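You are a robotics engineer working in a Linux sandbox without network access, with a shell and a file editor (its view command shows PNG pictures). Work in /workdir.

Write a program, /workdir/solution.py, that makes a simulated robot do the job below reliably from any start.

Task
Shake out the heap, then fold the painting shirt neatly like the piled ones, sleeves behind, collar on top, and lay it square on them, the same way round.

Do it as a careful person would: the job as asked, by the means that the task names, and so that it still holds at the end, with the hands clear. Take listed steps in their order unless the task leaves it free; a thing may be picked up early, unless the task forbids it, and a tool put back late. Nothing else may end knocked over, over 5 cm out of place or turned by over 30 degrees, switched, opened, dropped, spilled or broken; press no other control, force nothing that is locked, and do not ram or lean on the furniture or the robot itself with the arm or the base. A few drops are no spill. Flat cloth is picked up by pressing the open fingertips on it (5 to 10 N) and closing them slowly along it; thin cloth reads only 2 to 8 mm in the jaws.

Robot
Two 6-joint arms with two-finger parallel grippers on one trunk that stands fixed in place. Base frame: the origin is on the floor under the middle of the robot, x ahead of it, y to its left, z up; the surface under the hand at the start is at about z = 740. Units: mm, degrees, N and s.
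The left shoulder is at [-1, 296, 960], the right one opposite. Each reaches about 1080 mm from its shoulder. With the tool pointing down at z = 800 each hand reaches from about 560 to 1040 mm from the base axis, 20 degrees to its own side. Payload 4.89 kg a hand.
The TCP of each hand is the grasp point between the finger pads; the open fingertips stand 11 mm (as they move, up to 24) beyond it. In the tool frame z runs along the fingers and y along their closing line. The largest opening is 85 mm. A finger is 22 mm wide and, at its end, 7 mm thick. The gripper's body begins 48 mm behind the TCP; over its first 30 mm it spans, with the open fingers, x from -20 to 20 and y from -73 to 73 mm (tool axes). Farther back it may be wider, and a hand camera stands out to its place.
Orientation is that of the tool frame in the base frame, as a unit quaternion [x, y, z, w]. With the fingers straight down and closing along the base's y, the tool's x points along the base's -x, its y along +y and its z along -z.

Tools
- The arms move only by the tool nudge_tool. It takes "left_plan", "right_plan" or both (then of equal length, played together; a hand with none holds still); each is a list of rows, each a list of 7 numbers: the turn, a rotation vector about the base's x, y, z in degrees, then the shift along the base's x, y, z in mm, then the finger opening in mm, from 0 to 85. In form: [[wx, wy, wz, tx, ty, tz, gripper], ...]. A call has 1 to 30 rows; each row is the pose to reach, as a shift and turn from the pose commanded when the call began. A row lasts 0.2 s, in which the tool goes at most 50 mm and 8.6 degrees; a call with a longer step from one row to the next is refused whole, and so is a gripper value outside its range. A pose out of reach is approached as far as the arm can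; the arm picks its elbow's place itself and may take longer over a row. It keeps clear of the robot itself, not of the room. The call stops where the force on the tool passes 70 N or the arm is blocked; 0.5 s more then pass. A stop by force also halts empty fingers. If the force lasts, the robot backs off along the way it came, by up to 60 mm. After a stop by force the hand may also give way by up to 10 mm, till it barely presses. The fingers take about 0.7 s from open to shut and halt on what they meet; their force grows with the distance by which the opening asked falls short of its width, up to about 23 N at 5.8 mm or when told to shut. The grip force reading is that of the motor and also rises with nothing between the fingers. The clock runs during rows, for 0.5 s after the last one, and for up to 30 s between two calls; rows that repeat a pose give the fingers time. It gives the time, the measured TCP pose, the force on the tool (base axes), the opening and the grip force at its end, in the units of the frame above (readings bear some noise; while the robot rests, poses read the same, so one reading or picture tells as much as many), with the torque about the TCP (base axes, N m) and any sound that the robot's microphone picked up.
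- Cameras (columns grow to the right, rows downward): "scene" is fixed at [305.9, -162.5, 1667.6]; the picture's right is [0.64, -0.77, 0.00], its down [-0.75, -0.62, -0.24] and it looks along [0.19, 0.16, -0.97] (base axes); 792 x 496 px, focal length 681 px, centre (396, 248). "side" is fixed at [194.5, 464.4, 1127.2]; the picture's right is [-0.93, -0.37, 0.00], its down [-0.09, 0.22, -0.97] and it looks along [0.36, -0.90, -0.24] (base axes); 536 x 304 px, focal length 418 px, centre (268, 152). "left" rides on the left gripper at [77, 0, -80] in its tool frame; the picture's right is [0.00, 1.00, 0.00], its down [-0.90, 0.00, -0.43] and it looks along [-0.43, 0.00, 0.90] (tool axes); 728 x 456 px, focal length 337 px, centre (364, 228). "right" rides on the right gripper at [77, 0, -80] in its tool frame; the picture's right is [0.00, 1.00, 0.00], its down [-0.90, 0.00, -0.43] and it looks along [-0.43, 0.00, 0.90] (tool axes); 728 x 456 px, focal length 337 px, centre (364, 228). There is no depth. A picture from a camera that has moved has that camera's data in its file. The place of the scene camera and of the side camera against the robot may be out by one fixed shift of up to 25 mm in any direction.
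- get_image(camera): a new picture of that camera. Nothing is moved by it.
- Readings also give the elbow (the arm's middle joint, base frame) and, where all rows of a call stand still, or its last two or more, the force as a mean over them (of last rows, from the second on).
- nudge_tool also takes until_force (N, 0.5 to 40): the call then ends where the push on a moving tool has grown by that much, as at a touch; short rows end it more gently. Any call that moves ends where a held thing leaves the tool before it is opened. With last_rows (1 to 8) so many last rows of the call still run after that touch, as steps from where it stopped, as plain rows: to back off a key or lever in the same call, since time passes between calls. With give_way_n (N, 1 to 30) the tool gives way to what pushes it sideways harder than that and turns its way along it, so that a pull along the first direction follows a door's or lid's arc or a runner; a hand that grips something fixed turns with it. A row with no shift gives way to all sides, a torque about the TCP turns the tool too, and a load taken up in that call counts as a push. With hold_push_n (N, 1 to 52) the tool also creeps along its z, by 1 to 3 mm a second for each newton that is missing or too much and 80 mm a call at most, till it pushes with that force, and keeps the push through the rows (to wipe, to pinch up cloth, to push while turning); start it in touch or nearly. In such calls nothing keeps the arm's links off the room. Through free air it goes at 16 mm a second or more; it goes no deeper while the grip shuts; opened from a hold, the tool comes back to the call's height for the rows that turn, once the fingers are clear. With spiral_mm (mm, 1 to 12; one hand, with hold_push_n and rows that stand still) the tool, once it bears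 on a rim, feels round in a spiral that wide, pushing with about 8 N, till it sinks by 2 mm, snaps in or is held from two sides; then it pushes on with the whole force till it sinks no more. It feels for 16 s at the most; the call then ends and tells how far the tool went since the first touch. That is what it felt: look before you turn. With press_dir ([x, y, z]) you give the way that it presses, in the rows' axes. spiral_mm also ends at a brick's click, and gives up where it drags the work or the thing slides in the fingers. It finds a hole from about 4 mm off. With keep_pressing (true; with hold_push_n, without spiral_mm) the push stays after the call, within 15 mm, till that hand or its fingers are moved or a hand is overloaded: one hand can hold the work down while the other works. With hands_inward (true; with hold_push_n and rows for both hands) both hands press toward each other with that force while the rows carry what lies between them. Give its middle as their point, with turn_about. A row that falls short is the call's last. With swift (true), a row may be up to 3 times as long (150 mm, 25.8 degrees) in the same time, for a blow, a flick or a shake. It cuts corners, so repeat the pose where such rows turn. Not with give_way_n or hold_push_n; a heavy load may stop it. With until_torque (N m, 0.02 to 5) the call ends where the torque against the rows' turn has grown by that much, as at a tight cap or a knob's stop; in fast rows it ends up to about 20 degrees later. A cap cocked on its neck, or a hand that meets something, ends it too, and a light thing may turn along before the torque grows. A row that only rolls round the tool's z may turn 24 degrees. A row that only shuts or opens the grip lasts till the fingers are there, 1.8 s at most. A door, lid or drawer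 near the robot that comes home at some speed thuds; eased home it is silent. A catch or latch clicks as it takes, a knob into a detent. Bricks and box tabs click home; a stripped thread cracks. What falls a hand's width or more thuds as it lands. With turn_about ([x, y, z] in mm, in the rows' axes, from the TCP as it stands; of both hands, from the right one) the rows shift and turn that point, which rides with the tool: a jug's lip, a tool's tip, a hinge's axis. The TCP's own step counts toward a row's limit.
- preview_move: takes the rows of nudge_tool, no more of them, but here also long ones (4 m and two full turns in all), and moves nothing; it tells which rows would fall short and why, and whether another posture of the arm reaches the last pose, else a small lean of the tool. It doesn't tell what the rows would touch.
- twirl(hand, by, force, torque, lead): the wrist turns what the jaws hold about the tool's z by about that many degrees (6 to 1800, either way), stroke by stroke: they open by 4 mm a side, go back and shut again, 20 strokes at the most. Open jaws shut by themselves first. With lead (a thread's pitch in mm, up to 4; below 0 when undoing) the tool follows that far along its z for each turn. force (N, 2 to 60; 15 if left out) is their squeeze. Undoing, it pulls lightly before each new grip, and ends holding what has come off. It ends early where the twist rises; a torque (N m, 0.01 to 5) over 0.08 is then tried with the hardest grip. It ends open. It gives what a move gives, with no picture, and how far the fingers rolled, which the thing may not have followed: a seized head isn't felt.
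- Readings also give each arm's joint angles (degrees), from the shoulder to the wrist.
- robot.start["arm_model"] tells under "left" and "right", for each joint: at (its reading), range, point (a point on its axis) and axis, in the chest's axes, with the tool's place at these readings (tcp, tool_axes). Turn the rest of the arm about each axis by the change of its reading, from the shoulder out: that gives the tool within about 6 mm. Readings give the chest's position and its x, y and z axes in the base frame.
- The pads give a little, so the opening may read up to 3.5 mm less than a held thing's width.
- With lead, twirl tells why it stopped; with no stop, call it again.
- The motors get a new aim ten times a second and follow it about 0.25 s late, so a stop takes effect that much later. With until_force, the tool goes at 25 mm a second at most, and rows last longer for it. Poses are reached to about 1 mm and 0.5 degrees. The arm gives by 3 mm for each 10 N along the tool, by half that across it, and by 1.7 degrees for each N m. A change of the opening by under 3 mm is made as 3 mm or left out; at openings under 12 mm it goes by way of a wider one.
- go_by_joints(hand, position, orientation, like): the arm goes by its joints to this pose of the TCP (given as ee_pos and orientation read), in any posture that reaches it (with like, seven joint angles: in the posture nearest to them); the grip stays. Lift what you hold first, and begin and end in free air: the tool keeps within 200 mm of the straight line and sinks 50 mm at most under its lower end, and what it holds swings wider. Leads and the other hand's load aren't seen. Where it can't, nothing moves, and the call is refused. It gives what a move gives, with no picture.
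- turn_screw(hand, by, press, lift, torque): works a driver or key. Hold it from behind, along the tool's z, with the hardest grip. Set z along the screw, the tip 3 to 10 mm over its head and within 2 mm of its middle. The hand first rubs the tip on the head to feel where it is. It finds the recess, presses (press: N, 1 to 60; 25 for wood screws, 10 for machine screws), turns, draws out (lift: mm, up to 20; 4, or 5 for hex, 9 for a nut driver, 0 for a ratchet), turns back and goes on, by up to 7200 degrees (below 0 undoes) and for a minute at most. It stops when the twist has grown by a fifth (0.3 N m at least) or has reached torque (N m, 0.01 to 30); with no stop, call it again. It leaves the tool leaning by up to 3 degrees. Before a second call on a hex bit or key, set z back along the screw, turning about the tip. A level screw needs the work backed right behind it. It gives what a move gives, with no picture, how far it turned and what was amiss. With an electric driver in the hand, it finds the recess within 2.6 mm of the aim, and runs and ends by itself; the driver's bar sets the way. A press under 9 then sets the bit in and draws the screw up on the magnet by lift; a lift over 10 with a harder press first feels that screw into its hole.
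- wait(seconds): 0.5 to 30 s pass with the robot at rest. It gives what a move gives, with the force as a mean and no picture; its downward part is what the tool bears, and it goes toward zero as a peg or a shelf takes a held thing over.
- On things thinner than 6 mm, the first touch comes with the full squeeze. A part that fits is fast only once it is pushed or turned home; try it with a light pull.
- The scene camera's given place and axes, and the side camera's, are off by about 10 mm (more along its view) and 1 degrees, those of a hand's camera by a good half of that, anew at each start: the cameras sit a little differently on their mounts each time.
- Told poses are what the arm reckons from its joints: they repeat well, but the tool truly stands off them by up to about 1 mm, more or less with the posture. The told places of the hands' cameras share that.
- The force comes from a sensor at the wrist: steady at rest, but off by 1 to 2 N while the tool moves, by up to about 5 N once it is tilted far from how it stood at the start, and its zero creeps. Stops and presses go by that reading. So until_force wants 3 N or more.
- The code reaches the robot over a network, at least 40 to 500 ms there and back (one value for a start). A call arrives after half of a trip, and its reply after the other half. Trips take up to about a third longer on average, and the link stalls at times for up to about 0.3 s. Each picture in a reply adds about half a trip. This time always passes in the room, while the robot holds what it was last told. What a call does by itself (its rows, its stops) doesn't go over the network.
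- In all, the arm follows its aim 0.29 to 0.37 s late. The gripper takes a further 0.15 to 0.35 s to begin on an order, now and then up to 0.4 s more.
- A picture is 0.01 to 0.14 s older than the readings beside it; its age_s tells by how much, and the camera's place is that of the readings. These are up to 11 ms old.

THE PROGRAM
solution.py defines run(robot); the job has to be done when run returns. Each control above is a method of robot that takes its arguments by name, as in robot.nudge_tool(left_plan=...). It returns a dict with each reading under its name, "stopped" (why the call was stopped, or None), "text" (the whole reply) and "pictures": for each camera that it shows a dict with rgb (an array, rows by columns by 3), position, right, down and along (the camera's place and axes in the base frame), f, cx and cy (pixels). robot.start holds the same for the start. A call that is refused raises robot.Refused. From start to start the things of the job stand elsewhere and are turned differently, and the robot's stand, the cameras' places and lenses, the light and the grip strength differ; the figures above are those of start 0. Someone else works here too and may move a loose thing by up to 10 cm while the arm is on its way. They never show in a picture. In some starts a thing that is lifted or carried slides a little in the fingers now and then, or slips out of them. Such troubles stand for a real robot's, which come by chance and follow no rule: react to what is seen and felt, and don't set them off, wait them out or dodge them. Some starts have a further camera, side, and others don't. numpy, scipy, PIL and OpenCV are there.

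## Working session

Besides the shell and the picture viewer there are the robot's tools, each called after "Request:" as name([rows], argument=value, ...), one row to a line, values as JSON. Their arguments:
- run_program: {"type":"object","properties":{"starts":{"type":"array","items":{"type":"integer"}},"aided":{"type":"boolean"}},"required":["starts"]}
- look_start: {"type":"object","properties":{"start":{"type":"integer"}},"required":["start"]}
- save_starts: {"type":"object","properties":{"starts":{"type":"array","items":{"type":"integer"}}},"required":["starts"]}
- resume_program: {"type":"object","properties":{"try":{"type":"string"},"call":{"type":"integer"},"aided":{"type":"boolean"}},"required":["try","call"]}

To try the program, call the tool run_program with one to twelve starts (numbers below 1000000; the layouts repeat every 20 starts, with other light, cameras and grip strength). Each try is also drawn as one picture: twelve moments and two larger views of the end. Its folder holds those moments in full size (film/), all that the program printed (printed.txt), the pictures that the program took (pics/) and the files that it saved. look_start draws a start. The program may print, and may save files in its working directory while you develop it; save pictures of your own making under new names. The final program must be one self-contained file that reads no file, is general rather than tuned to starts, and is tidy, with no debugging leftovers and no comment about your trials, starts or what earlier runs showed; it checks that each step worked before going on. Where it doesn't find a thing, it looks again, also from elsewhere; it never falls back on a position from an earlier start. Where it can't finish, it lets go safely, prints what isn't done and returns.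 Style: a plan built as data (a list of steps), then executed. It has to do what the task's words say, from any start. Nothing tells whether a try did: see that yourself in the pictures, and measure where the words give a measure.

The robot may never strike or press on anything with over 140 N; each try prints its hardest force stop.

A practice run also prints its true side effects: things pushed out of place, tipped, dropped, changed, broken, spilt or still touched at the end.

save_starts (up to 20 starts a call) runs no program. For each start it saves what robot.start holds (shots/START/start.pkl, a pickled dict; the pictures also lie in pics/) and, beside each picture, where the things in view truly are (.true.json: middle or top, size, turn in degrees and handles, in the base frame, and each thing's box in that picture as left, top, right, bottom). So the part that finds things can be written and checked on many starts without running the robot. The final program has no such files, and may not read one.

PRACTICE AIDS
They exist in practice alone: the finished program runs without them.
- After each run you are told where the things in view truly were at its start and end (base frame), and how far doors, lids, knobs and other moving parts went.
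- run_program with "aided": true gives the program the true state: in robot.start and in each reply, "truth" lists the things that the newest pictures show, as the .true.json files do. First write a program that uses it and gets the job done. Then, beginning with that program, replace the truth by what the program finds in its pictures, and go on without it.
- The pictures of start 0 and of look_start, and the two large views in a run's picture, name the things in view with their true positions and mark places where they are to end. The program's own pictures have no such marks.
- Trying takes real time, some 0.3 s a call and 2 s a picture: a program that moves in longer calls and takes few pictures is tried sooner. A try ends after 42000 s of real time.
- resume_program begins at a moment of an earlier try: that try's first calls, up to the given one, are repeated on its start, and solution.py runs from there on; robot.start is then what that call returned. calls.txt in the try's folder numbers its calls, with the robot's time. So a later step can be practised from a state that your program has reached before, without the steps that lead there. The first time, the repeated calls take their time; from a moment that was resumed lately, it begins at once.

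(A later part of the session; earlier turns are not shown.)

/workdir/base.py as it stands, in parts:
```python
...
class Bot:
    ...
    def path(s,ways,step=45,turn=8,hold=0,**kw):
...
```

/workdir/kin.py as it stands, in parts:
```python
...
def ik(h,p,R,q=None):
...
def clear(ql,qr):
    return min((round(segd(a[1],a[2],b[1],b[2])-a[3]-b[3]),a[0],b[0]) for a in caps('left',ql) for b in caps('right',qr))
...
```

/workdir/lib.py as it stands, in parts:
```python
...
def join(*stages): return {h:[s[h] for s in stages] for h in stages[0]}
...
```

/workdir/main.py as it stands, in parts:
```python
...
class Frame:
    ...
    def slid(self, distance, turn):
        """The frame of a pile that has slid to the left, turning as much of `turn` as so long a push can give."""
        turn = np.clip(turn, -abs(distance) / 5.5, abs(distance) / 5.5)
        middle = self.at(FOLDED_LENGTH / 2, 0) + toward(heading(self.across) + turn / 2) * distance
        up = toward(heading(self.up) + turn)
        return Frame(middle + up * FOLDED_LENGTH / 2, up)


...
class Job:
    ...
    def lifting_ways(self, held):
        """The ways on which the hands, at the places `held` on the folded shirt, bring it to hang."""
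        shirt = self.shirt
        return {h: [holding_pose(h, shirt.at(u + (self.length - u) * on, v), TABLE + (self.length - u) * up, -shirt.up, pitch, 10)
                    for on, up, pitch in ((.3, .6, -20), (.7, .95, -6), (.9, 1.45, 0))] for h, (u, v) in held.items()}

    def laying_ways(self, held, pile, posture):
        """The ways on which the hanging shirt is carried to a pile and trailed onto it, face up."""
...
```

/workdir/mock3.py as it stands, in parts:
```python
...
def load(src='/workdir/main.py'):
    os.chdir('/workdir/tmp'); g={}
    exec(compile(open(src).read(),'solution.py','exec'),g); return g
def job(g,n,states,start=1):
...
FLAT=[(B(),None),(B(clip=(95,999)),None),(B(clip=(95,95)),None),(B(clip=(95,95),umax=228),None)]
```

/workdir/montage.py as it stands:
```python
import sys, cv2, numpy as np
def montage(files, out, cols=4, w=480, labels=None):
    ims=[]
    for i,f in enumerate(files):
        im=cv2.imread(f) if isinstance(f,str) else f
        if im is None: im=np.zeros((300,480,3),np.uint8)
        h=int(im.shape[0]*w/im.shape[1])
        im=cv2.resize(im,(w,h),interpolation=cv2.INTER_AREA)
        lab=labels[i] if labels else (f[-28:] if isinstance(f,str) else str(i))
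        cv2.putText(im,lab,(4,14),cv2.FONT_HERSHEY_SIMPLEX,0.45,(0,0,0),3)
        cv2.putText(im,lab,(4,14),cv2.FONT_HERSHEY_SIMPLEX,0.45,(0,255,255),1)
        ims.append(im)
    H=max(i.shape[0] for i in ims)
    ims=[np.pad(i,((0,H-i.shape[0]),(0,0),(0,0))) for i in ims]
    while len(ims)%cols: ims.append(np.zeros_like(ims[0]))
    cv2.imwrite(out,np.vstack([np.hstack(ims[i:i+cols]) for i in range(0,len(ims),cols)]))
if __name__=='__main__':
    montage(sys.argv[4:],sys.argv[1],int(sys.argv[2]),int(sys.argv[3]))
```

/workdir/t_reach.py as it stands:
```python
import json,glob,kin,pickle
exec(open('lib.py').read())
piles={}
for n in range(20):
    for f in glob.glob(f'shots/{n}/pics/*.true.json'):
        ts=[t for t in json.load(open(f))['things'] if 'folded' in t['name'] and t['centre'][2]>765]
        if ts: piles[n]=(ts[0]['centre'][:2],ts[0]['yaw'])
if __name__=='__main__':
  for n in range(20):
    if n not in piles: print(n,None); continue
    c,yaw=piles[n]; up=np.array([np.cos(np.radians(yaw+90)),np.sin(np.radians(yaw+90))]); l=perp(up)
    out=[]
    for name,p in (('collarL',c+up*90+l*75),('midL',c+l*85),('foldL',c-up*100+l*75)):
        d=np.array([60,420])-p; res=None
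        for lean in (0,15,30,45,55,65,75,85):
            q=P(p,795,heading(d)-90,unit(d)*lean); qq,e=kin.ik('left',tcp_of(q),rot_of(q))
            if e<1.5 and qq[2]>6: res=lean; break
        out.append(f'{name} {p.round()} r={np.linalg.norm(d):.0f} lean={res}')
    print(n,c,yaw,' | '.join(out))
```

```bash
cd /workdir && sed -n 780,1113p main.py
```

```text
                ends = other_ends(self.outline) if shaken else far_ends(self.outline)
                self.shake_by_ends(sorted(ends, key=lambda p: -p[1]))
                shaken = True
                continue
            if self.lies_ready(hem):
                return
            up, right = perp(unit(hem[1] - hem[0])), self.view.wearers_right(self.outline)
            corners = hem[::-1] if right is None or right @ (hem[1] - hem[0]) > 0 else hem
            line = unit(corners[0] - corners[1])
            top = self.outline[(self.outline - hem[0]) @ up > 120]
            sleeves = [extreme(top, line * side + .2 * up) for side in (1, -1)]
            log('   handed', right if right is not None else None, heading(line))  #DEV
            if line[1] > .6 and shaken:
                self.lay_by_hem(corners, -up)
                shaken = False
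            else:
                self.shake_by_ends(sleeves if line[1] > -.15 else self.change_hands(sleeves[::-1]))
                shaken = True
        raise Trouble('the shirt does not lie flat')

    # -- folding

    def fold_over(self, ends_at, arch_share, step):
        """Carry the held edge over to ends_at(lean), with the most lean in reach, and let go."""
        arms = self.arms

        def ways(lean):
            return {h: arch(arms.pose(h), end, arch_share * np.linalg.norm(end[:2] - arms.pose(h)[:2]))
                    for h, end in ends_at(lean).items()}

        chosen = ways(arms.first_in_reach(LEANS, lambda lean: with_release(ways(lean))))
        self.fault('fold', chosen)  #DEV
        arms.move(chosen, step=step)
        arms.say('folded')  #DEV
        arms.check_hold()
        arms.release()
        self.withdraw()

    def follow(self):
        """Look at the flat or partly folded shirt and find its frame again."""
        self.look(z=TABLE + 6)
        shirt, side = Frame(self.outline.mean(0), self.shirt.up), self.open_side
        for _ in range(2):
            end = shirt.of(self.outline)[:, 0].max()
            edges = {s: side_edge(shirt, self.outline, s, end - 60, end - 20).mean() for s in (1, -1)}
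            v = side * (edges[side] - HEM_WIDTH / 2 - 2) if side else (edges[1] - edges[-1]) / 2
            foot = edge_point(self.outline, shirt.at(end, v), -shirt.up)
            shirt = neck_frame(self.outline, foot, shirt.up)
        self.shirt, self.length = shirt, shirt.of(foot)[0]
        log('   frame', shirt.origin, heading(shirt.up), self.length)  #DEV

    def check_fold(self, length):
        """Look whether the shirt has that length, and its folded sides the pile's width."""
        self.follow()
        edges = np.array([side_edge(self.shirt, self.outline, side, 50, self.length - 20)
                          for side in (1, -1) if side != self.open_side])
        log('   edges', edges[:, ::3].astype(int).tolist())  #DEV
        excess = edges - FOLDED_WIDTH / 2
        if abs(self.length - length) > 22 or abs(excess).max() > 21 or abs(excess.mean()) > 13:
            raise Trouble('the fold is not straight')

    def fold_side(self, side):
        """Fold one side with its sleeve onto the back."""
        shirt = self.shirt
        out, u = shirt.across * side, shirt.of(self.outline)[:, 0]
        hem_hand, sleeve_hand = HANDS[::side]
        corner = extreme(self.outline[u > LENGTH / 2], out - shirt.up)
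        sleeve = extreme(self.outline[abs(u - 110) < 12], out)
        spots = {sleeve_hand: sleeve, hem_hand: edge_point(self.outline, corner + shirt.up * 12, out)}
        heights = {sleeve_hand: TABLE + 20, hem_hand: TABLE + 14}
        log('   side', side, *[shirt.of(p) for p in spots.values()])  #DEV
        self.take_edge(spots, dict.fromkeys(HANDS, out), dict.fromkeys(HANDS, 0), from_above=sleeve_hand)
        held = {h: shirt.of(self.arms.pose(h)[:2]) for h in HANDS}
        held[sleeve_hand][1] -= side * GATHERED
        self.fold_over(lambda lean: {h: edge_pose(shirt.at(u, side * FOLDED_WIDTH - v), heights[h], -out, lean, 0)
                                     for h, (u, v) in held.items()}, .36, 30)
        self.open_side = 0 if self.open_side else -side
        self.check_fold(LENGTH)

    def fold_in_half(self):
        """Fold the hem up to the shoulders."""
        shirt = self.shirt
        v = {h: SIDE[h] * (side_edge(shirt, self.outline, SIDE[h], self.length - 45, self.length - 15).mean() - 16)
             for h in HANDS}
        self.take_edge({h: edge_point(self.outline, shirt.at(self.length, v[h]), -shirt.up) for h in HANDS},
                       {h: unit(-shirt.up + .2 * SIDE[h] * shirt.across) for h in HANDS}, CAMERAS_OUT, least=2)
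        inset = {h: self.length - shirt.of(self.arms.pose(h)[:2])[0] for h in HANDS}
        self.fold_over(lambda lean: {h: holding_pose(h, shirt.at(27 + inset[h], v[h]), TABLE + 24, -shirt.up, -lean, 7)
                                     for h in HANDS}, .42, 35)
        self.check_fold(FOLDED_LENGTH)

    # -- stacking

    def bundle_grips(self):
        """Where the hands take the folded shirt: beside the collar, far enough in to hold the hem too."""
        u = np.clip(56 + self.length - 225, 56, 70) + 6 * self.misses
        edges = {h: min(side_edge(self.shirt, self.outline, SIDE[h], 50, 90).mean(), 100) for h in HANDS}
        return {h: np.array([u, SIDE[h] * (edges[h] - 15 - 8 * self.misses)]) for h in HANDS}

    def lifting_ways(self, held):
        """The ways on which the hands, at the places `held` on the folded shirt, bring it to hang."""
        shirt = self.shirt
        return {h: [holding_pose(h, shirt.at(u + (self.length - u) * on, v), TABLE + (self.length - u) * up, -shirt.up, pitch, 10)
                    for on, up, pitch in ((.3, .6, -20), (.7, .95, -6), (.9, 1.45, 0))] for h, (u, v) in held.items()}

    def laying_ways(self, held, pile, posture):
        """The ways on which the hanging shirt is carried to a pile and trailed onto it, face up."""
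        turns = {'left': np.array(posture[:2]), 'right': np.array([(posture[2], 10), (42, 10)])}
        ways = {}
        for hand, (u, v) in held.items():
            (first, last), hanging = turns[hand], self.length - u + 8
            way = [holding_pose(hand, pile.at(u - 10 + (hanging + 8) * back, v), self.pile_top + 17 + hanging * up,
                                pile.up, *(last + (first - last) * back))
                   for back, up in ((1, 1.12), (1, .93), (.7, .8), (.4, .54), (.27, .38), (.15, .21), (.05, .04), (0, 0))]
            ways[hand] = [changed(way[0], (130, 100))] + way
        return ways

    def push_pile(self, distance, turn):
        """Slide the pile by pushing the foot of its side with the open fingers."""
        arms, side = self.arms, -np.sign(distance)

        def way(lean):
            poses = []
            for share, gap, rise in ((0, 45, 190), (0, 35, 30), (0, 30, 0), *[(i / 6, 0, 0) for i in range(7)], (1, 35, 10), (1, 45, 190)):
                pile = self.pile.slid(distance * share, turn * share)
                poses.append(pose(pile.at(FOLDED_LENGTH / 2 - 18, side * (FOLDED_WIDTH / 2 + 8 + gap)),
                                  TABLE - 9 + lean / 5 + rise, heading(pile.up) + 90 * side, pile.across * side * lean, 85))
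            return poses

        poses = way(arms.first_in_reach((16, 8, 0), lambda lean: {'right': way(lean)}))
        arms.fly(right=poses[0])
        arms.move({'right': poses[1:3]})
        arms.move({'right': poses[3:-2]}, step=14, rest=1)
        arms.say('pushed')  #DEV
        arms.move({'right': poses[-2:]})
        self.pile = self.pile.slid(distance, turn)

    def slide_pile(self, goal):
        """Push the pile till it is seen to stand at the frame `goal`."""
        for _ in range(4):
            self.look_at_pile()
            u, v = self.pile.of(goal.at(FOLDED_LENGTH / 2, 0)) - (FOLDED_LENGTH / 2, 0)
            log('   off by', u, v, heading(goal.up) - heading(self.pile.up))  #DEV
            if abs(v) < 15:
                return
            self.push_pile(np.sign(v) * np.hypot(u, v), heading(goal.up) - heading(self.pile.up))
        raise Trouble('the pile does not slide')

    def bring_pile_in_reach(self):
        """Both hands lay the shirt down, so a pile beyond the left arm's reach is drawn nearer for a moment."""
        self.look_at_pile()
        held = self.bundle_grips()
        lifted = self.lifting_ways(held)

        def place(distance):
            """On an arc that keeps the pile from drifting away from the robot."""
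            return self.pile.slid(distance, max(0, -2 * heading(self.pile.up)))

        def rehearsal(choice):
            ways = with_release(self.laying_ways(held, place(choice[0]), choice[1]))
            return {h: lifted[h][-1:] + ways[h] for h in HANDS}

        choices = [(0, posture) for posture in POSTURES[:5]]
        choices += [(distance, posture) for distance in range(60, 350, 40) for posture in POSTURES[:3]]
        distance = self.arms.first_in_reach(choices, rehearsal)[0]
        if distance:
            self.pile_home = self.pile_home or self.pile
            self.slide_pile(place(distance + 15))

    def lift_bundle(self):
        """Hang the folded shirt by the corners of its collar end. Gives the hands' places on it."""
        arms, shirt, spots = self.arms, self.shirt, self.bundle_grips()
        outs = {h: unit(shirt.up + .2 * SIDE[h] * shirt.across) for h in HANDS}
        self.take(lambda lean: {h: edge_pose(shirt.at(*spots[h]), TABLE, outs[h], lean, CAMERAS_OUT[h], 44) for h in HANDS},
                  slide=spots['left'][0] - 25, least=5.5)
        held = {h: shirt.of(arms.pose(h)[:2]) for h in HANDS}
        arms.move(self.lifting_ways(held), step=30)
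        gap = arms.gap()
        arms.move({h: changed(arms.pose(h), shirt.across * SIDE[h] * 16) for h in HANDS}, step=4, until_force=3)
        arms.say('taut')  #DEV
        for hand in HANDS:
            held[hand][1] += SIDE[hand] * max(0, arms.gap() - gap - 8) / 2
        return held

    def stack(self):
        """Carry the folded shirt to the pile and lay it there face up."""
        arms = self.arms
        held = self.lift_bundle()
        posture = arms.first_in_reach(POSTURES, lambda posture: with_release(self.laying_ways(held, self.pile, posture)))
        ways = self.laying_ways(held, self.pile, posture)
        arms.move({h: way[:2] for h, way in ways.items()}, step=30, rest=2)
        self.fault('carry')  #DEV
        self.on_pile = True
        arms.check_hold(least=3.5)
        arms.move({h: way[2:] for h, way in ways.items()}, step=25)
        arms.say('laid')  #DEV
        arms.release()
        arms.fly(left=[pose((480, 0), 980, opening=85), PARKED['left']])

    def check_stack(self):
        """Look whether the shirt lies face up and square on the pile."""
        self.top_print = (*self.top_print[:3], STACKED)
        picture, dots = self.view_pile()
        middle, turn = dots[:, :2].mean(0), wrap(heading(dots[3] - dots[0]) + 90 - heading(self.pile.up))
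        view = TopView(self.mount, self.pile_top + STACKED).add(picture)
        u, v = self.pile.of(max(view.outlines(), key=lambda outline: depth(outline, middle), default=dots[:, :2])).T
        self.top_print = (*self.pile.of(middle), turn, STACKED)
        log('   stacked', np.array(self.top_print), np.array([u.min(), u.max(), v.min(), v.max()]))  #DEV
        grid = np.stack(np.meshgrid(np.arange(-60, 290, .7), np.arange(175, -175, -.7), indexing='ij'), -1)  #DEV
        xy = (self.pile.origin - self.pile.up * grid[..., :1] + self.pile.across * grid[..., 1:] - MAP_ORIGIN).astype(np.float32)  #DEV
        im = np.clip(cv2.remap(view.rgb, xy[..., 0], xy[..., 1], cv2.INTER_LINEAR)[..., ::-1], 0, 255).astype(np.uint8).copy()  #DEV
        self.finals = getattr(self, 'finals', 0) + 1; cv2.rectangle(im, (int(80.5 / .7), int(60 / .7)), (int(269.5 / .7), int(289 / .7)), (255, 0, 0), 1); cv2.imwrite(f'final{self.finals}.jpg', im)  #DEV
        overhang = max(-u.min(), u.max() - FOLDED_LENGTH, abs(v).max() - FOLDED_WIDTH / 2)
        if overhang > 25 or np.any(abs(np.subtract(self.top_print, BARE_PRINT))[:3] > (24, 20, 9)):
            raise Trouble('the shirt does not lie square on the pile')
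        self.fault('check')  #DEV

    def put_pile_back(self):
        if self.pile_home:
            self.slide_pile(self.pile_home)
            if self.on_pile: self.check_stack()  #DEV

    def clear_hands(self):
        self.withdraw(right=PARKED['right'])

    # -- getting over trouble

    def let_go(self):
        """Open the hands where they are; what hangs from them is first laid out on the table, drawn to its length."""
        arms = self.arms
        keeper = next((h for h in arms.holding()[::-1] if arms.pose(h)[2] > TABLE + 10), None)
        low = [h for h in HANDS if h != keeper and (h in arms.holding() or arms.pose(h)[2] < TABLE + 150)]
        if low:
            arms.release(low)
        if keeper:
            self.lay_out(keeper)
        self.withdraw()

    def lay_out(self, hand):
        """Lift the shirt by the spot that this hand holds and trail it across the table."""
        way = [pose((480, self.middle_y + SIDE[hand] * aside), TABLE + height)
               for aside, height in ((220, 520), (210, 440), (-170, 90), (-230, 25))]
        self.withdraw(**{**PARKED, hand: way[0]})
        self.on_pile = False
        self.arms.move({hand: way[1:]})
        self.arms.release([hand])

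    def start_over(self):
        """Get the shirt back on the table, out of the hands or off the pile."""
        arms = self.arms
        self.let_go()
        if self.on_pile:
            grip = pose(self.pile.at(FOLDED_LENGTH / 3, 0), self.pile_top + 12, lean=(10, 0), opening=44)
            arms.fly(right=changed(grip, rise=150))
            with suppress(Missed):
                arms.pinch({'right': grip}, 0, 1.4)
                arms.move({'right': changed(arms.pose('right'), rise=250)})
            self.let_go()
        self.top_print, self.misses = BARE_PRINT, 0

    def try_again(self):
        """After a pinch that missed: let go and see how the shirt lies now."""
        self.misses += 1
        self.arms.release()
        self.withdraw()
        if self.shirt:
            self.follow()
    def fault(self, where, ways=None):  #DEV
        self.seen = getattr(self, 'seen', {}); self.seen[where] = self.seen.get(where, 0) + 1  #DEV
        hand = FAULTS.get(self.n, {}).get((where, self.seen[where]))  #DEV
        if not hand: return  #DEV
        log('FAULT', where, hand); self.faulted = True  #DEV
        if ways: self.arms.move({h: w[:5] for h, w in ways.items()}, step=30)  #DEV
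        if hand in HANDS: self.arms.move({hand: [changed(self.arms.pose(hand), opening=30)] * 4})  #DEV
        raise Trouble('injected')  #DEV
FAULTS = {}  #DEV


# What is to be done, how, and the step from which to go on if it fails.
PLAN = [
    ('find the pile', Job.find_pile, (), 0),
    ('shake the shirt out and spread it face down', Job.spread_out, (), 1),
    ('fold in the left side', Job.fold_side, (1,), 1),
    ('fold in the right side', Job.fold_side, (-1,), 1),
    ('fold the hem up to the collar', Job.fold_in_half, (), 1),
    ('have the pile in reach of both hands', Job.bring_pile_in_reach, (), 5),
    ('lay the shirt on the pile', Job.stack, (), 1),
    ('check that it lies square', Job.check_stack, (), 1),
    ('have the pile back in its place', Job.put_pile_back, (), 8),
    ('clear the hands', Job.clear_hands, (), 9),
]
ATTEMPTS = 9
TIME_LIMIT = 1500


def bare(job):  #DEV
    global LIFT  #DEV
    arms = job.arms; job.park_left()  #DEV
    for i, LIFT in enumerate((1.5, 2, 3, 1.5, 2)):  #DEV
        grips = {h: pose((640 + 10 * i, 200 if h == 'left' else -200), TABLE + 2, CAMERAS_OUT[h], (0, SIDE[h] * 12), 36) for h in HANDS}  #DEV
        if not i: arms.fly(**{h: changed(p, z=1000) for h, p in grips.items()})  #DEV
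        try: arms.pinch(grips, 0, -1); log('BARE', LIFT, 'ok', *[arms.reading[h + '_wrist_force'][2] for h in HANDS])  #DEV
        except Trouble as t: log('BARE', LIFT, 'STOP', str(t)[:90])  #DEV
        arms.move({h: changed(arms.pose(h), rise=10) for h in HANDS})  #DEV
    LIFT = 3; arms.move({h: changed(arms.pose(h), z=1000, opening=85) for h in HANDS}); job.withdraw()  #DEV
def run(robot):
    job, step, remedy = Job(robot), 0, None
    bare(job)  #DEV
    for _ in range(ATTEMPTS):
        try:
            if remedy:
                remedy()
            for step, (name, action, arguments, _) in enumerate(PLAN[step:], step):
                log('==', name, job.arms.reading['time'])  #DEV
                if step == 2 and getattr(job, 'faulted', False) and job.n in STOP_AFTER: return  #DEV
                action(job, *arguments)
            return
        except (Trouble, robot.Refused) as trouble:
            name, _, _, again_from = PLAN[step]
            failure = f'{name} ({trouble})'
            log('TROUBLE', failure)  #DEV
            if isinstance(trouble, robot.Refused): import traceback; log(traceback.format_exc())  #DEV
            if isinstance(trouble, Missed) and job.misses < 2:
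                remedy = job.try_again
            else:
                step, remedy = again_from, job.start_over if again_from == 1 else job.let_go
        if job.arms.reading['time'] > TIME_LIMIT:
            break
    for action in (job.let_go, job.put_pile_back, job.clear_hands):
        with suppress(Trouble, robot.Refused):
            action()
    print(f'Not done: {failure}')
STOP_AFTER = ()  #DEV
TIME_LIMIT = 330  #DEV
```

```bash
cd /workdir && cat kin.py; cat t_dry.py; cat mock3.py; cat rep.py; tail -30 runs/029_start87/log.txt | cut -c1-260 | head -5
```

```text
import numpy as np, pickle
from scipy.spatial.transform import Rotation as Rot
from base import ori, tcp
M=pickle.load(open('/workdir/shots/1/start.pkl','rb'))['arm_model']
IDX=[0,1,3,4,5,6]
def fk(h,q):
    m=M[h]; R=np.eye(3); t=np.zeros(3); pts=[]; axs=[]
    for j,i in enumerate(IDX):
        p=np.array(m['point'][i]); a=np.array(m['axis'][i]); a=a/np.linalg.norm(a)
        pts.append(R@p+t+[0,0,960]); axs.append(R@a)
        Rj=Rot.from_rotvec(a*np.radians(q[j]-m['at'][i])).as_matrix()
        t=R@(p-Rj@p)+t; R=R@Rj
    return R@np.array(m['tcp'])+t+[0,0,960], R@np.array(m['tool_axes']).T, np.array(pts), np.array(axs)
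def q0(h): return np.array([M[h]['at'][i] for i in IDX],float)
def ik(h,p,R,q=None):
    q=q0(h) if q is None else q.copy()
    pc,Rc,_,_=fk(h,q); v=(R*Rot.from_matrix(Rc).inv()).as_rotvec(); p=np.asarray(p,float)
    n=int(max(1,np.linalg.norm(p-pc)/60,np.linalg.norm(v)/.2))
    lo,hi=np.array([M[h]['range'][i] for i in IDX]).T
    for k in range(1,n+1):
        pt=pc+(p-pc)*k/n; Rt=Rot.from_rotvec(v*k/n)*Rot.from_matrix(Rc)
        for it in range(4 if k<n else 25):
            P,Rm,pts,axs=fk(h,q)
            e=np.r_[pt-P,200*(Rt*Rot.from_matrix(Rm).inv()).as_rotvec()]
            if np.linalg.norm(e)<.1: break
            J=np.vstack([np.cross(axs,P-pts).T,200*axs.T])
            q=np.clip(q+np.degrees(np.clip(np.linalg.solve(J.T@J+100*np.eye(6),J.T@e),-.3,.3)),lo,hi)
    return q,np.linalg.norm(e)
def caps(h,q):
    P,R,p,a=fk(h,q); z=R[:,2]
    sh=p[1]; el_up=p[2]+a[1]*((sh-p[2])@a[1]); w1=p[3]; el_f=p[2]+a[1]*((w1-p[2])@a[1])
    return [('base',p[0]-[0,0,160],p[0]+[0,0,50],70),('sh',p[0],sh,68),('upper',sh,el_up,58),('elbow',el_up,el_f,62),('fore',el_f,w1,45),
            ('w1',w1,p[4],45),('w2',p[4],p[5],45),('w3',p[5]-z*20,P-z*110,42),('grip',P-z*110,P-z*40,42),('cam',P+R@[77,0,-80],P+R@[40,0,-100],25)]
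def segd(a,b,c,d):
    s=np.linspace(0,1,15)[:,None]; A=a+(b-a)*s; B=c+(d-c)*s
    return np.linalg.norm(A[:,None]-B[None],axis=2).min()
def clear(ql,qr):
    return min((round(segd(a[1],a[2],b[1],b[2])-a[3]-b[3]),a[0],b[0]) for a in caps('left',ql) for b in caps('right',qr))
def selfclear(h,q):
    c=caps(h,q)
    return min((round(segd(a[1],a[2],b[1],b[2])-a[3]-b[3]),a[0],b[0]) for a in c[:3] for b in c[5:])
def floor(h,q):
    return min((round(min(c[1][2],c[2][2])-c[3]-740),c[0]) for c in caps(h,q)[4:] if c[0]!='grip')
if __name__=='__main__':
    for far in ('right','left'):
        near='left' if far=='right' else 'right'
        for s in (1,-1):
            for (ys,yh,p) in ((210,145,30),(92,92,-15),(-15,50,-60)):
                R=ori(-90*s,p)
                qs={far:ik(far,tcp([590,-20+s*ys,750],R),R),near:ik(near,tcp([310,-20+s*yh,750],R),R)}
                print(far,s,p,clear(qs['left'][0],qs['right'][0]),*[(h,np.round(q[0]).astype(int).tolist(),round(q[1]),floor(h,q[0]),selfclear(h,q[0])) for h,q in qs.items()])
import sys; sys.path.insert(0,'/workdir')
from mock3 import *
g=load()
TURNED=poly([(300,0),(340,-30),(700,-30),(740,0),(660,60),(640,150),(380,150),(370,60)])
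FIRST=poly([(580,150),(580,-150),(380,-150),(350,-275),(325,-220),(325,220),(350,275),(380,150)])
for n in map(int,sys.argv[1:]):
    print('LAYOUT',n)
    m,J=job(g,n,FLAT)
    J.arms.fly(**g['PARKED'])
    def view_pile(J=J):
        near=J.pile.at(114.5,0)
        for aside in ((0, 0), (60, 90), (60, -90), (-50, 0)):
            x,y=near+aside
            eye=g['eye_pose'](np.array([max(x,350),y,J.pile_top+470]),lean=(11,0))
            if J.arms.reaches({'right':eye}):
                J.arms.fly(right=eye)
                p=J.pile
                return None,np.array([[*(p.origin-p.up*155.5+g['perp'](p.up)*v),775] for v in (40,13,-13,-40)])
            print('  eye out of reach',aside)
    J.view_pile=view_pile
    for name,a,args,_ in g['PLAN'][1:]:
        if a.__name__=='check_stack': J.view_pile(); continue
        J.check_stack=lambda:None
        try: a(J,*args)
        except g['Trouble'] as t: print('  TROUBLE',name,t); break
    print('  t',round(m.t),'home',J.pile_home is not None)
from mock import *
import kin
from t_reach import piles
def poly(p):
    import cv2
    im=np.zeros((1700,1100),np.uint8); cv2.fillPoly(im,[(np.array(p)+[0,900]).astype(np.int32)],1)
    return (max(cv2.findContours(im,cv2.RETR_EXTERNAL,cv2.CHAIN_APPROX_NONE)[0],key=len)[:,0]-[0,900]).astype(float)
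def load(src='/workdir/main.py'):
    os.chdir('/workdir/tmp'); g={}
    exec(compile(open(src).read(),'solution.py','exec'),g); return g
def job(g,n,states,start=1):
    m=Mock(start); m.held=7; J=g['Job'](m); states=list(states)
    c,yaw=piles[n] if isinstance(n,int) else n; up=g['toward'](yaw+90)
    J.pile=g['Frame'](np.array(c)+up*114.5,up); J.pile_top=775
    J.middle_y=max(0,max(J.pile.at(u,94)[1] for u in (0,229))+265)
    class V:
        right=None
        def wearers_right(s,o): return s.right
    def look(eye=None,z=0):
        J.park_left(); e=np.array((325,J.middle_y) if eye is None else eye,float)
        J.arms.fly(right=g['eye_pose'](np.r_[np.clip(e,(250,-350),(480,220)),1271]))
        o,r=states.pop(0) if len(states)>1 else states[0]
        J.outline=g['evenly'](o.astype(float)+[0,J.middle_y]); J.view=V(); J.view.right=r
    J.look=look
    def pile_dots(eye,near=None):
        J.arms.fly(right=eye); return None,np.array([[*J.pile.at(155.5,v),775] for v in (40,13,-13,-40)])
    J.pile_dots=pile_dots
    return m,J
HEAP=poly([(360,-22),(470,-60),(500,-130),(478,-215),(380,-190),(330,-110)])
FIRST=poly([(565,150),(565,-150),(380,-150),(340,-230),(325,-220),(325,220),(340,230),(380,150)])
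QUARTER=poly([(310,-78),(620,-78),(620,100),(650,180),(465,230),(280,180),(310,100)])
B=lambda **k: synth(-1,c=(498,0),**k)
FLAT=[(B(),None),(B(clip=(95,999)),None),(B(clip=(95,95)),None),(B(clip=(95,95),umax=228),None)]
import sys,glob,re,os
from montage import montage
run=sys.argv[1]; pat=sys.argv[2] if len(sys.argv)>2 else 'TROUBLE|stacked|STUCK'
fs=[]
for d in sorted(glob.glob(f'runs/{run}_*'),key=lambda d:int(d.split('start')[1])):
    L=open(d+'/log.txt').read().splitlines()
    print('##',d.split('start')[1],'grips',' '.join('/'.join(re.findall(r' g([\d.]+)',l)) for l in L if l.startswith('[pinched]')))
    for l in L:
        if re.search(pat,l): print('   ',re.sub(r' F\[[^]]*\]','',l).strip()[:170])
    f=sorted(glob.glob(d+'/final*.jpg'))
    if f: fs.append(f[-1])
if fs: montage(fs,'tmp/m.png',4,400,[f.split('_')[1] for f in fs])
[STOPPED] t=281.1 stopped in row 18 (left hand): the arm was blocked (arm near the other arm); the commanded l:[245, -263, 991, -83, 24, 12] F[0.2, -0.7, -0.1] g8.1 r:[261, -440, 990, 92, 25, -8] F[-0.2, -0.2, -0.6] g5.5
TROUBLE lay the shirt on the pile (stopped in row 18 (left hand): the arm was blocked (arm near the other arm); the commanded pose is now the measured one)
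== shake the shirt out and spread it face down 297.6
   truth [[615, 101, 742], [521, 230, 765], [489, 145, 769], [499, 37, 772]] [540, 207, 742] 0.3 797.0
   hem None 3.6
```

```bash
cd /workdir && grep -n "have the pile in reach" -A48 runs/029_start87/log.txt | cut -c1-230 | head -70; cat mock.py
```

```text
69:== have the pile in reach of both hands 237.9
70-   truth [[295, 32, 747], [308, -67, 753], [385, -58, 751], [404, 4, 758]] [282, -21, 742] 0.3 775.0
71-   pile [468.8, -473.4] -1.3 774.8
72-   preview left hand would fall short: row 4, 8, 9, 10, 11, 12, 13 (row 4: the arm would meet the other arm; short by 24.0 mm and 0.0 degrees; another posture of
73-   preview left hand would fall short: row 3, 9, 10, 11, 12, 13 (row 3: the arm would meet the other arm; short by 34.0 mm and 0.0 degrees; another posture of th
74-   preview left hand would fall short: row 4 (row 4: the arm would meet the other arm; short by 4.0 mm and 0.0 degrees; another posture of the arm reaches the la
75-   preview left hand would fall short: row 3, 4 (row 3: the arm would meet the other arm; short by 12.0 mm and 0.0 degrees; another posture of the arm reaches th
76-   preview left hand would fall short: row 3 (row 3: the arm would meet the other arm; short by 22.0 mm and 0.0 degrees; another posture of the arm reaches the l
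77-   preview left hand would fall short: row 3, 4 (row 3: the arm would meet the other arm; short by 14.0 mm and 0.0 degrees; another posture of the arm reaches th
78-   preview left hand would fall short: row 3, 4 (row 3: the arm would meet the other arm; short by 37.0 mm and 0.0 degrees; another posture of the arm reaches th
79-   preview left hand would fall short: row 4 (row 4: the arm would meet the other arm; short by 34.0 mm and 0.0 degrees; another posture of the arm reaches the l
80-   preview left hand would fall short: row 4 (row 4: the arm would meet the other arm; short by 24.0 mm and 0.0 degrees; another posture of the arm reaches the l
81-   preview left hand would fall short: row 3 (row 3: the arm would meet the other arm; short by 12.0 mm and 0.0 degrees; another posture of the arm reaches the l
82-   choice (100, ((58, 10), (42, 20), 58))
83-   truth [[295, 32, 747], [308, -67, 753], [385, -58, 751], [404, 4, 758]] [282, -21, 742] 0.3 775.0
84-   pile [468.7, -473.4] -1.3 774.8
85-   off by 2.5 114.9 2.5
86-   choice 16
87-[pushed] t=255.7  l:[429, 370, 980, 0, 0, 0] F[0.6, 0.3, 0.4] g85.3 r:[375, -459, 735, -89, 0, -16] F[0.0, -0.3, -0.3] g85.3
88-   truth [[295, 32, 747], [308, -67, 753], [385, -58, 751], [404, 4, 758]] [282, -21, 742] 0.3 775.0
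89-   pile [463.5, -352.0] 4.7 774.8
90-   off by -5.3 5.0 -3.4
91-== lay the shirt on the pile 260.2
92-   choice 35
93-[pinched] t=271.2  l:[328, 66, 747, -99, -35, 6] F[0.3, -0.7, 6.8] g9.3 r:[334, -103, 746, 103, -34, -8] F[-0.7, 0.0, 6.1] g6.4
94-[taut] t=276.3 stopped in row 5 (left hand): the force on the tool changed by as much as was asked; the c l:[479, 81, 983, -88, 0, 10] F[0.4, -2.6, -0.3] g8.1 r:[486, -106, 985, 93, 0, -10] F[0.1, 1.9, -0.1] g5.5
95-   preview left hand would fall short: row 3 (row 3: the arm would meet the other arm; short by 4.0 mm and 0.0 degrees; no clear posture reaches the last pose fr
96-   choice ((25, 10), (42, 10), 25)
97-[STOPPED] t=281.1 stopped in row 18 (left hand): the arm was blocked (arm near the other arm); the commanded l:[245, -263, 991, -83, 24, 12] F[0.2, -0.7, -0.1] g8.1 r:[261, -440, 990, 92, 25, -8] F[-0.2, -0.2, -0.6] g5.5
98-TROUBLE lay the shirt on the pile (stopped in row 18 (left hand): the arm was blocked (arm near the other arm); the commanded pose is now the measured one)
99-== shake the shirt out and spread it face down 297.6
100-   truth [[615, 101, 742], [521, 230, 765], [489, 145, 769], [499, 37, 772]] [540, 207, 742] 0.3 797.0
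101-   hem None 3.6
102-   truth [[615, 101, 742], [521, 230, 765], [489, 145, 769], [499, 37, 772]] [540, 207, 742] 0.3 797.0
103-   ends [500.9, 249.9] [516.0, -8.9] 3.3
104-   choice 12
105-      settled 743.0 3.7 745.5 4.7
106-[pinched] t=316.2  l:[502, 235, 746, -87, 0, 12] F[-0.8, -0.7, 3.1] g7.5 r:[515, 5, 747, 93, 1, -12] F[-0.3, 0.1, 2.8] g5.5
107-[taut] t=322.5 stopped in row 4 (right hand): the force on the tool changed by as much as was asked; the  l:[500, 142, 1107, -90, 0, 0] F[0.6, -2.8, -0.2] g7.2 r:[501, -141, 1106, 90, 0, 0] F[-0.6, 2.6, -0.3] g5.2
108-   choice 0
109-[laid] t=329.6  l:[339, 137, 766, -90, 0, 0] F[0.8, -1.8, 0.5] g7.2 r:[339, -137, 767, 90, 0, 0] F[0.2, 1.7, 0.1] g5.2
110-   truth [[455, -81, 746], [349, 122, 763], [422, 26, 761], [539, -98, 741]] [390, 110, 742] 0.3 788.0
111-   hem [[311.2, 120.4], [328.3, -147.3]] 2.3
112-   handed None -86.3
113-   ends [434.2, 85.9] [457.9, -140.9] 6.0
114-   choice 12
115-      settled 741.9 5.1 742.7 4.7
116-[pinched] t=352.2  l:[436, 72, 744, -84, -1, 12] F[-0.2, -0.2, 1.5] g2.9 r:[457, -127, 744, -84, 1, -12] F[0.5, -0.4, 2.7] g4.1
117-[STOPPED] t=355.1 stopped in row 5 (right hand): the held thing left the tool; the commanded pose is now the l:[462, 178, 913, -77, 0, 2] F[0.9, -0.4, -0.2] g2.9 r:[549, -189, 913, -77, 0, -3] F[0.3, -0.2, -0.2] g0.0
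import numpy as np, pickle, sys, os, traceback
from scipy.spatial.transform import Rotation as Rot
import kin
class Refused(Exception): pass
def obstacles(h,q):
    out=[]
    for n,a,b,r in kin.caps(h,q)[2:]:
        pts=a+(b-a)*np.linspace(0,1,9)[:,None]; x,z=pts[:,0],pts[:,2]
        shelf=np.hypot(np.maximum(694-x,0),np.maximum(np.maximum(1334-z,z-1500),0))
        d=((758-x)*147+(1334-z)*225)/np.hypot(147,225)
        out+=[(round(shelf.min()-r),'shelf',n),(round(d[x>700].min()-r) if (x>700).any() else 999,'bracket',n),(round(983-x.max()-r),'wall',n)]
        if n in('cam','grip','w3','w2','w1'):
            low=z-r<805
            if low.any(): out.append((round(x[low].min()-r-150),'plate',n))
            if n!='grip': out.append((round(z.min()-r-740)+10,'table',n))
    return min(out)
class Mock:
    Refused=Refused
    def __init__(s,n=1,states=(),verbose=False):
        s.start=pickle.load(open(f'/workdir/shots/{n}/start.pkl','rb')); s.states=list(states); s.t=0; s.n=0; s.verbose=verbose
        s.q={h:np.array([s.start[h+'_joint angles'][i] for i in kin.IDX],float) for h in('left','right')}
        s.p={h:np.array(s.start[h+'_ee_pos'],float) for h in s.q}; s.R={h:Rot.from_quat(s.start[h+'_orientation']) for h in s.q}; s.g={h:85. for h in s.q}
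        s.truth=None
    def reply(s,stopped=None):
        d={'time':round(s.t,1),'stopped':stopped,'text':'','pictures':{},'truth':s.truth}
        for h in s.q:
            q=list(s.q[h]); d.update({h+'_ee_pos':s.p[h].tolist(),h+'_orientation':s.R[h].as_quat().tolist(),h+'_wrist_force':[0,0,0],h+'_grip_width':max(s.g[h],getattr(s,'held',3.5)),h+'_joint angles':q[:2]+[0]+q[2:]})
        return d
    def nudge_tool(s,left_plan=None,right_plan=None,swift=False,until_force=None,hold_push_n=None,**kw):
        s.n+=1; plans={h:p for h,p in(('left',left_plan),('right',right_plan)) if p}
        N=len(next(iter(plans.values()))); assert N<=30 and all(len(p)==N for p in plans.values())
        k=3 if swift else 1; p0=dict(s.p); R0=dict(s.R); worst={}
        def note(key,v,info):
            if key not in worst or v<worst[key][0]: worst[key]=(round(v),info)
        for i in range(N if not until_force else max(1,N//2)):
            for h,pl in plans.items():
                p=p0[h]+pl[i][3:6]; R=Rot.from_rotvec(pl[i][:3],degrees=True)*R0[h]
                if np.linalg.norm(p-s.p[h])>50*k+.01 or np.degrees((R*s.R[h].inv()).magnitude())>8.6*k+.01: raise Refused(f'call {s.n} row {i} too long')
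                s.p[h],s.R[h],s.g[h]=p,R,pl[i][6]
                s.q[h],e=kin.ik(h,p,R,s.q[h]); at=np.round(p).astype(int).tolist()
                note(h+' reach',20-e*5,at); note(h+' elbow',(158-s.q[h][2])*8,at); note(h+' straight',(s.q[h][2]-15)*2,at); note(h+' roll',175-abs(s.q[h][5])+10,at)
                o=obstacles(h,s.q[h]); note(h+' room',o[0],(o[1:],at))
            c=kin.clear(s.q['left'],s.q['right']); note('arms',c[0],(c[1:],i))
        s.t+=.2*N+.7+(2.5 if hold_push_n else 0)
        bad={k:v for k,v in worst.items() if v[0]<15}
        if bad:
            where=[f'{f.name}:{f.lineno}' for f in traceback.extract_stack()[:-1] if 'solution' in f.filename and f.name not in('move','go','fly','run')]
            print(f'call {s.n}',*where,bad)
        return s.reply('as much as was asked' if until_force else None)
    def preview_move(s,left_plan=None,right_plan=None):
        plans={h:p for h,p in(('left',left_plan),('right',right_plan)) if p}; q=dict(s.q)
        for i in range(len(next(iter(plans.values())))):
            for h,pl in plans.items():
                q[h],e=kin.ik(h,s.p[h]+pl[i][3:6],Rot.from_rotvec(pl[i][:3],degrees=True)*s.R[h],q[h])
                if e>2 or not 10<q[h][2]<158: return {'text':f'{h} row {i} would fall short'}
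            if kin.clear(q['left'],q['right'])[0]<0: return {'text':f'arms meet row {i} short'}
        return {'text':'every row is in reach'}
    def wait(s,seconds): s.t+=seconds; return s.reply()
    def get_image(s,camera):
        d=s.reply(); d['pictures']={camera:s.start['pictures'][camera]}; return d
def shirt(oc,neck):
    oc=[[*p,742] for p in oc]; return [{'own_corners':oc,'neck':[*neck,742],'centre':np.mean(oc+[[*neck,742]],0).tolist(),'lies_open':1,'top_z':750,'name':'shirt'}]
def flat(way,c=(530,0)):
    # way=+1: collar far
    f=lambda u,v:(c[0]+way*(220-u),c[1]+v)
    return shirt([f(440,157),f(440,-157),f(105,238),f(105,-238)],f(15,0))
def dry(states,V=0,n=1,init=None):
    os.chdir('/workdir/tmp'); g={}
    exec(compile(open('/workdir/solution.py').read(),'solution.py','exec'),g)
    m=Mock(n); states=list(states); g['pick']=lambda *a:V
    old=g['Bot'].pic
    def pic(b,cam,*a,**k):
        r=old(b,cam,*a,**k)
        if traceback.extract_stack()[-2].name=='view' and states: b.truth=states.pop(0)
        return r
    g['Bot'].pic=pic
    g['run'](m); print('V',V,'time',round(m.t),'calls',m.n)
HALFO=[(15,0),(8,35),(0,48),(44,138),(125,225),(196,180),(185,155),(440,157)]
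def synth(way,c=(528,0),half=HALFO,clip=(999,999),umax=999,turn=0):
    import cv2
    uv=np.array(half+[(u,-v) for u,v in half[::-1]],float); uv[:,1]=np.clip(uv[:,1],-clip[1],clip[0]); uv[:,0]=np.minimum(uv[:,0],umax)
    t=np.radians(turn); R=np.array([[np.cos(t),-np.sin(t)],[np.sin(t),np.cos(t)]])
    p=np.c_[way*(220-uv[:,0]),uv[:,1]]@R.T+c+[0,700]
    im=np.zeros((1400,1100),np.uint8); cv2.fillPoly(im,[p.astype(np.int32)],1)
    return max(cv2.findContours(im,cv2.RETR_EXTERNAL,cv2.CHAIN_APPROX_NONE)[0],key=len)[:,0]-[0,700]
def dry2(outlines,V=0,n=1):
    os.chdir('/workdir/tmp'); g={}
    exec(compile(open('/workdir/solution.py').read(),'solution.py','exec'),g)
    m=Mock(n); outlines=list(outlines); g['pick']=lambda *a:V
    class T:
        def __init__(s,*a): pass
        def outlines(s): return [outlines.pop(0) if len(outlines)>1 else outlines[0]]
    g['Top']=T; g['calibrate']=lambda b: np.array([[380,-535,775],[387,-561,775],[394,-587,775],[401,-613,775.]])
    g['run'](m); print('V',V,'time',round(m.t),'calls',m.n)
```

```bash
cd /workdir && cat > t_clear.py <<'EOF'
import sys; sys.path.insert(0,'/workdir')
from mock3 import *
from multiprocessing import Pool
g=load()
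def f(n):
    m,J=job(g,n,FLAT)
    J.shirt=g['Frame'](np.array([275.,J.middle_y]),np.array([-1.,0])); J.length=228
    held={'left':np.array([56,85.]),'right':np.array([56,-85.])}
    out=[f'L{n} pile {np.round(J.pile.origin).tolist()} {g["heading"](J.pile.up):.0f}']
    lifted=J.lifting_ways(held)
    for d in (0,60,100,140,180,220):
        pile=J.pile.slid(d,max(0,-2*g['heading'](J.pile.up)))
        row=[]
        for po in g['POSTURES']:
            ways=g['with_release'](J.laying_ways(held,pile,po))
            q={h:None for h in ways}; worst=(999,); emax=0; el=999
            for i in range(-1,len(ways['left'])):
                for h in ways:
                    p=ways[h][i] if i>=0 else lifted[h][-1]; R=g['rotation'](p)
                    q[h],e=kin.ik(h,p[:3]-R.apply([0,0,24]),R,q[h]); emax=max(emax,e)
                    el=min(el,q[h][2],158-q[h][2]+10)
                c=kin.clear(q['left'],q['right'])
                worst=min(worst,(*c,i))
            row.append(f"{'X' if emax>2 or el<10 else ' '}{worst[0]:4d}@{worst[3]:<2d}{worst[1][:2]}/{worst[2][:2]}")
        out.append(f'  d{d:<3d} '+' '.join(row))
    return '\n'.join(out)
with Pool(8) as p:
    for s in p.map(f,[int(a) for a in sys.argv[1:]]): print(s)
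EOF
nproc; time python3 t_clear.py 7 9 4 6 1 3 8 12 14 15; for d in runs/029_*; do echo $d $(grep -A14 "have the pile in reach" $d/log.txt | grep -m1 choice); done
```

```text
2
L7 pile [470.0, -477.0] -2
  d0   X  30@2 gr/sh X   2@2 gr/sh    43@2 gr/sh    19@2 gr/sh     3@2 gr/sh    10@2 gr/sh
  d60     29@2 gr/sh     3@2 gr/sh    41@2 gr/sh    23@2 gr/sh    10@2 gr/sh    16@2 gr/sh
  d100    40@2 gr/sh    17@2 gr/sh    52@2 gr/sh    39@2 gr/sh    28@2 gr/sh    35@2 gr/sh
  d140    60@2 gr/sh    38@2 gr/sh    70@2 gr/sh    62@2 gr/sh    53@2 gr/sh    61@2 gr/sh
  d180    86@2 gr/sh    66@2 gr/sh    95@2 gr/sh    90@2 gr/sh    83@2 gr/sh    91@2 gr/sh
  d220   108@-1gr/gr    98@2 gr/sh   108@-1gr/gr   108@-1gr/gr   108@-1gr/gr   108@-1gr/gr
L9 pile [442.0, -477.0] 8
  d0       7@2 ca/up   -23@2 ca/up    21@2 ca/up   -19@2 ca/sh   -30@2 gr/sh   -42@2 ca/sh
  d60    -14@2 gr/sh   -38@2 gr/sh    -2@2 gr/sh   -27@2 gr/sh   -43@2 gr/sh   -38@2 gr/sh
  d100   -17@2 gr/sh   -37@2 gr/up    -5@2 gr/sh   -23@2 gr/sh   -32@2 gr/sh   -29@2 gr/sh
  d140    -6@2 gr/sh   -23@2 gr/up     4@2 gr/sh    -7@2 gr/sh   -11@2 gr/sh    -8@2 gr/sh
  d180    14@2 gr/sh     1@2 gr/sh    22@2 gr/sh    18@2 gr/sh    15@2 gr/sh    19@2 gr/sh
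  d220    40@2 gr/sh    27@2 gr/sh    48@2 gr/sh    47@2 gr/sh    44@2 gr/sh    50@2 gr/sh
L4 pile [469.0, -450.0] 5
  d0      26@2 gr/sh    -3@2 gr/sh    39@2 gr/sh    13@2 gr/sh    -5@2 gr/sh     1@2 gr/sh
  d60     22@2 gr/sh    -4@2 gr/sh    34@2 gr/sh    16@2 gr/sh     3@2 gr/sh     9@2 gr/sh
  d100    32@2 gr/sh     9@2 gr/sh    43@2 gr/sh    30@2 gr/sh    20@2 gr/sh    27@2 gr/sh
  d140    50@2 gr/sh    29@2 gr/sh    60@2 gr/sh    52@2 gr/sh    44@2 gr/sh    51@2 gr/sh
  d180    75@2 gr/sh    56@2 gr/sh    84@2 gr/sh    79@2 gr/sh    72@2 gr/sh    81@2 gr/sh
  d220   104@2 gr/sh    87@2 gr/sh   108@-1gr/gr   108@-1gr/gr   105@2 gr/sh   108@-1gr/gr
L6 pile [484.0, -505.0] -12
  d0   X  27@1 gr/sh X  28@2 gr/sh X 108@-1gr/gr X  50@2 gr/sh    37@2 gr/sh    43@2 gr/sh
  d60  X  56@2 gr/sh X  29@2 gr/sh    68@2 gr/sh    50@2 gr/sh    38@2 gr/sh    44@2 gr/sh
  d100    57@2 gr/sh    30@2 gr/sh    69@2 gr/sh    51@2 gr/sh    38@2 gr/sh    45@2 gr/sh
  d140    61@2 gr/sh    34@2 gr/sh    73@2 gr/sh    56@2 gr/sh    44@2 gr/sh    50@2 gr/sh
  d180    82@2 gr/sh    57@2 gr/sh    93@2 gr/sh    80@2 gr/sh    70@2 gr/sh    77@2 gr/sh
  d220   108@-1gr/gr    86@2 gr/sh   108@-1gr/gr   108@-1gr/gr   101@2 gr/sh   108@-1gr/gr
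L1 pile [519.0, -543.0] 16
  d0   X  51@1 ca/sh X  12@2 ca/sh X  69@1 ca/sh    49@1 ca/up    37@2 ca/sh    30@2 ca/sh
  d60     57@2 ca/up    30@2 ca/up    66@1 ca/up    25@2 ca/sh     9@2 ca/sh    -3@2 ca/sh
  d100    48@2 ca/up    19@2 ca/up    59@1 ca/up    16@2 ca/sh     4@2 ca/sh   -11@2 ca/sh
  d140    42@2 gr/sh    13@2 gr/sh    54@2 gr/sh    19@2 ca/sh     6@2 gr/sh    -5@2 ca/sh
  d180    28@2 gr/sh     0@2 gr/sh    41@2 gr/sh    15@2 gr/sh    -3@2 gr/sh     4@2 gr/sh
  d220    23@2 gr/sh    -4@2 gr/sh    36@2 gr/sh    15@2 gr/sh     0@2 gr/sh     7@2 gr/sh
L3 pile [493.0, -530.0] 15
  d0   X  41@1 ca/sh X  -4@1 ca/sh X  59@1 ca/sh    23@1 ca/up     5@2 ca/sh    -2@2 ca/sh
  d60     32@2 ca/up     3@2 ca/up    44@1 ca/up    -1@2 ca/sh   -15@2 ca/sh   -30@2 ca/sh
  d100    27@2 ca/up    -3@2 ca/up    41@1 ca/up    -2@2 ca/sh    -9@2 ca/sh   -28@2 ca/sh
  d140    13@2 gr/sh   -14@2 gr/sh    26@2 gr/sh    -2@2 gr/sh   -21@2 gr/sh   -15@2 gr/sh
  d180     4@2 gr/sh   -22@2 gr/sh    17@2 gr/sh    -6@2 gr/sh   -22@2 gr/sh   -16@2 gr/sh
  d220     6@2 gr/sh   -17@2 gr/sh    17@2 gr/sh     0@2 gr/sh   -10@2 gr/sh    -5@2 gr/sh
L8 pile [507.0, -484.0] 10
  d0   X  70@2 ca/up X  42@2 ca/up    80@1 ca/up    40@2 ca/sh    27@2 ca/sh    13@2 ca/sh
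  d60     55@2 gr/sh    26@2 gr/sh    68@2 gr/sh    42@2 gr/sh    24@2 gr/sh    26@2 ca/sh
  d100    48@2 gr/sh    20@2 gr/sh    61@2 gr/sh    38@2 gr/sh    23@2 gr/sh    29@2 gr/sh
  d140    50@2 gr/sh    23@2 gr/sh    62@2 gr/sh    44@2 gr/sh    31@2 gr/sh    37@2 gr/sh
  d180    60@2 gr/sh    35@2 gr/sh    72@2 gr/sh    58@2 gr/sh    47@2 gr/sh    54@2 gr/sh
  d220    78@2 gr/sh    55@2 gr/sh    88@2 gr/sh    79@2 gr/sh    70@2 gr/sh    77@2 gr/sh
L12 pile [514.0, -424.0] -5
  d0   X  85@2 gr/sh X  60@2 gr/sh    97@2 gr/sh    82@2 gr/sh    71@2 gr/sh    78@2 gr/sh
  d60     93@2 gr/sh    67@2 gr/sh   104@2 gr/sh    89@2 gr/sh    78@2 gr/sh    85@2 gr/sh
  d100   108@-1gr/gr    88@2 gr/sh   108@-1gr/gr   108@-1gr/gr   102@2 gr/sh   108@-1gr/gr
  d140   108@-1gr/gr   108@-1gr/gr   108@-1gr/gr   108@-1gr/gr   108@-1gr/gr   108@-1gr/gr
  d180   108@-1gr/gr   108@-1gr/gr   108@-1gr/gr   108@-1gr/gr   108@-1gr/gr   108@-1gr/gr
  d220   108@-1gr/gr   108@-1gr/gr   108@-1gr/gr   108@-1gr/gr   108@-1gr/gr   108@-1gr/gr
L14 pile [481.0, -344.0] 12
  d0      47@2 gr/sh    20@2 gr/sh    60@2 gr/sh    40@2 gr/sh    26@2 gr/sh    32@2 gr/sh
  d60     61@2 gr/sh    37@2 gr/sh    73@2 gr/sh    60@2 gr/sh    49@2 gr/sh    57@2 gr/sh
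  d100    80@2 gr/sh    58@2 gr/sh    90@2 gr/sh    82@2 gr/sh    73@2 gr/sh    81@2 gr/sh
  d140   105@2 gr/sh    85@2 gr/sh   108@-1gr/gr   108@-1gr/gr   102@2 gr/sh   108@-1gr/gr
  d180   108@-1gr/gr   108@-1gr/gr   108@-1gr/gr   108@-1gr/gr   108@-1gr/gr   108@-1gr/gr
  d220   108@-1gr/gr   108@-1gr/gr   108@-1gr/gr   108@-1gr/gr   108@-1gr/gr   108@-1gr/gr
L15 pile [521.0, -438.0] 10
  d0      83@2 gr/sh    54@2 gr/sh    91@1 gr/up    68@2 ca/sh    52@2 gr/sh    44@2 ca/sh
  d60     73@2 gr/sh    44@2 gr/sh    85@2 gr/sh    63@2 gr/sh    49@2 gr/sh    54@2 gr/sh
  d100    75@2 gr/sh    48@2 gr/sh    88@2 gr/sh    69@2 gr/sh    57@2 gr/sh    63@2 gr/sh
  d140    85@2 gr/sh    60@2 gr/sh    97@2 gr/sh    83@2 gr/sh    72@2 gr/sh    79@2 gr/sh
  d180   102@2 gr/sh    79@2 gr/sh   108@-1gr/gr   103@2 gr/sh    94@2 gr/sh   101@2 gr/sh
  d220   108@-1gr/gr   104@2 gr/sh   108@-1gr/gr   108@-1gr/gr   108@-1gr/gr   108@-1gr/gr
runs/029_start20
runs/029_start31
runs/029_start42 choice (0, ((45, 10), (42, 10), 45))
runs/029_start50 choice (60, ((58, 10), (42, 20), 58))
runs/029_start58 choice (100, ((58, 10), (42, 20), 58))
runs/029_start59
runs/029_start65
runs/029_start69 choice (0, ((58, 10), (42, 20), 58))
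runs/029_start73 choice (0, ((45, 10), (42, 10), 45))
runs/029_start76
runs/029_start87 choice (100, ((58, 10), (42, 20), 58))
runs/029_start97 choice (0, ((45, 10), (42, 10), 45))
real	0m16.542s
user	0m32.238s
sys	0m0.123s
```

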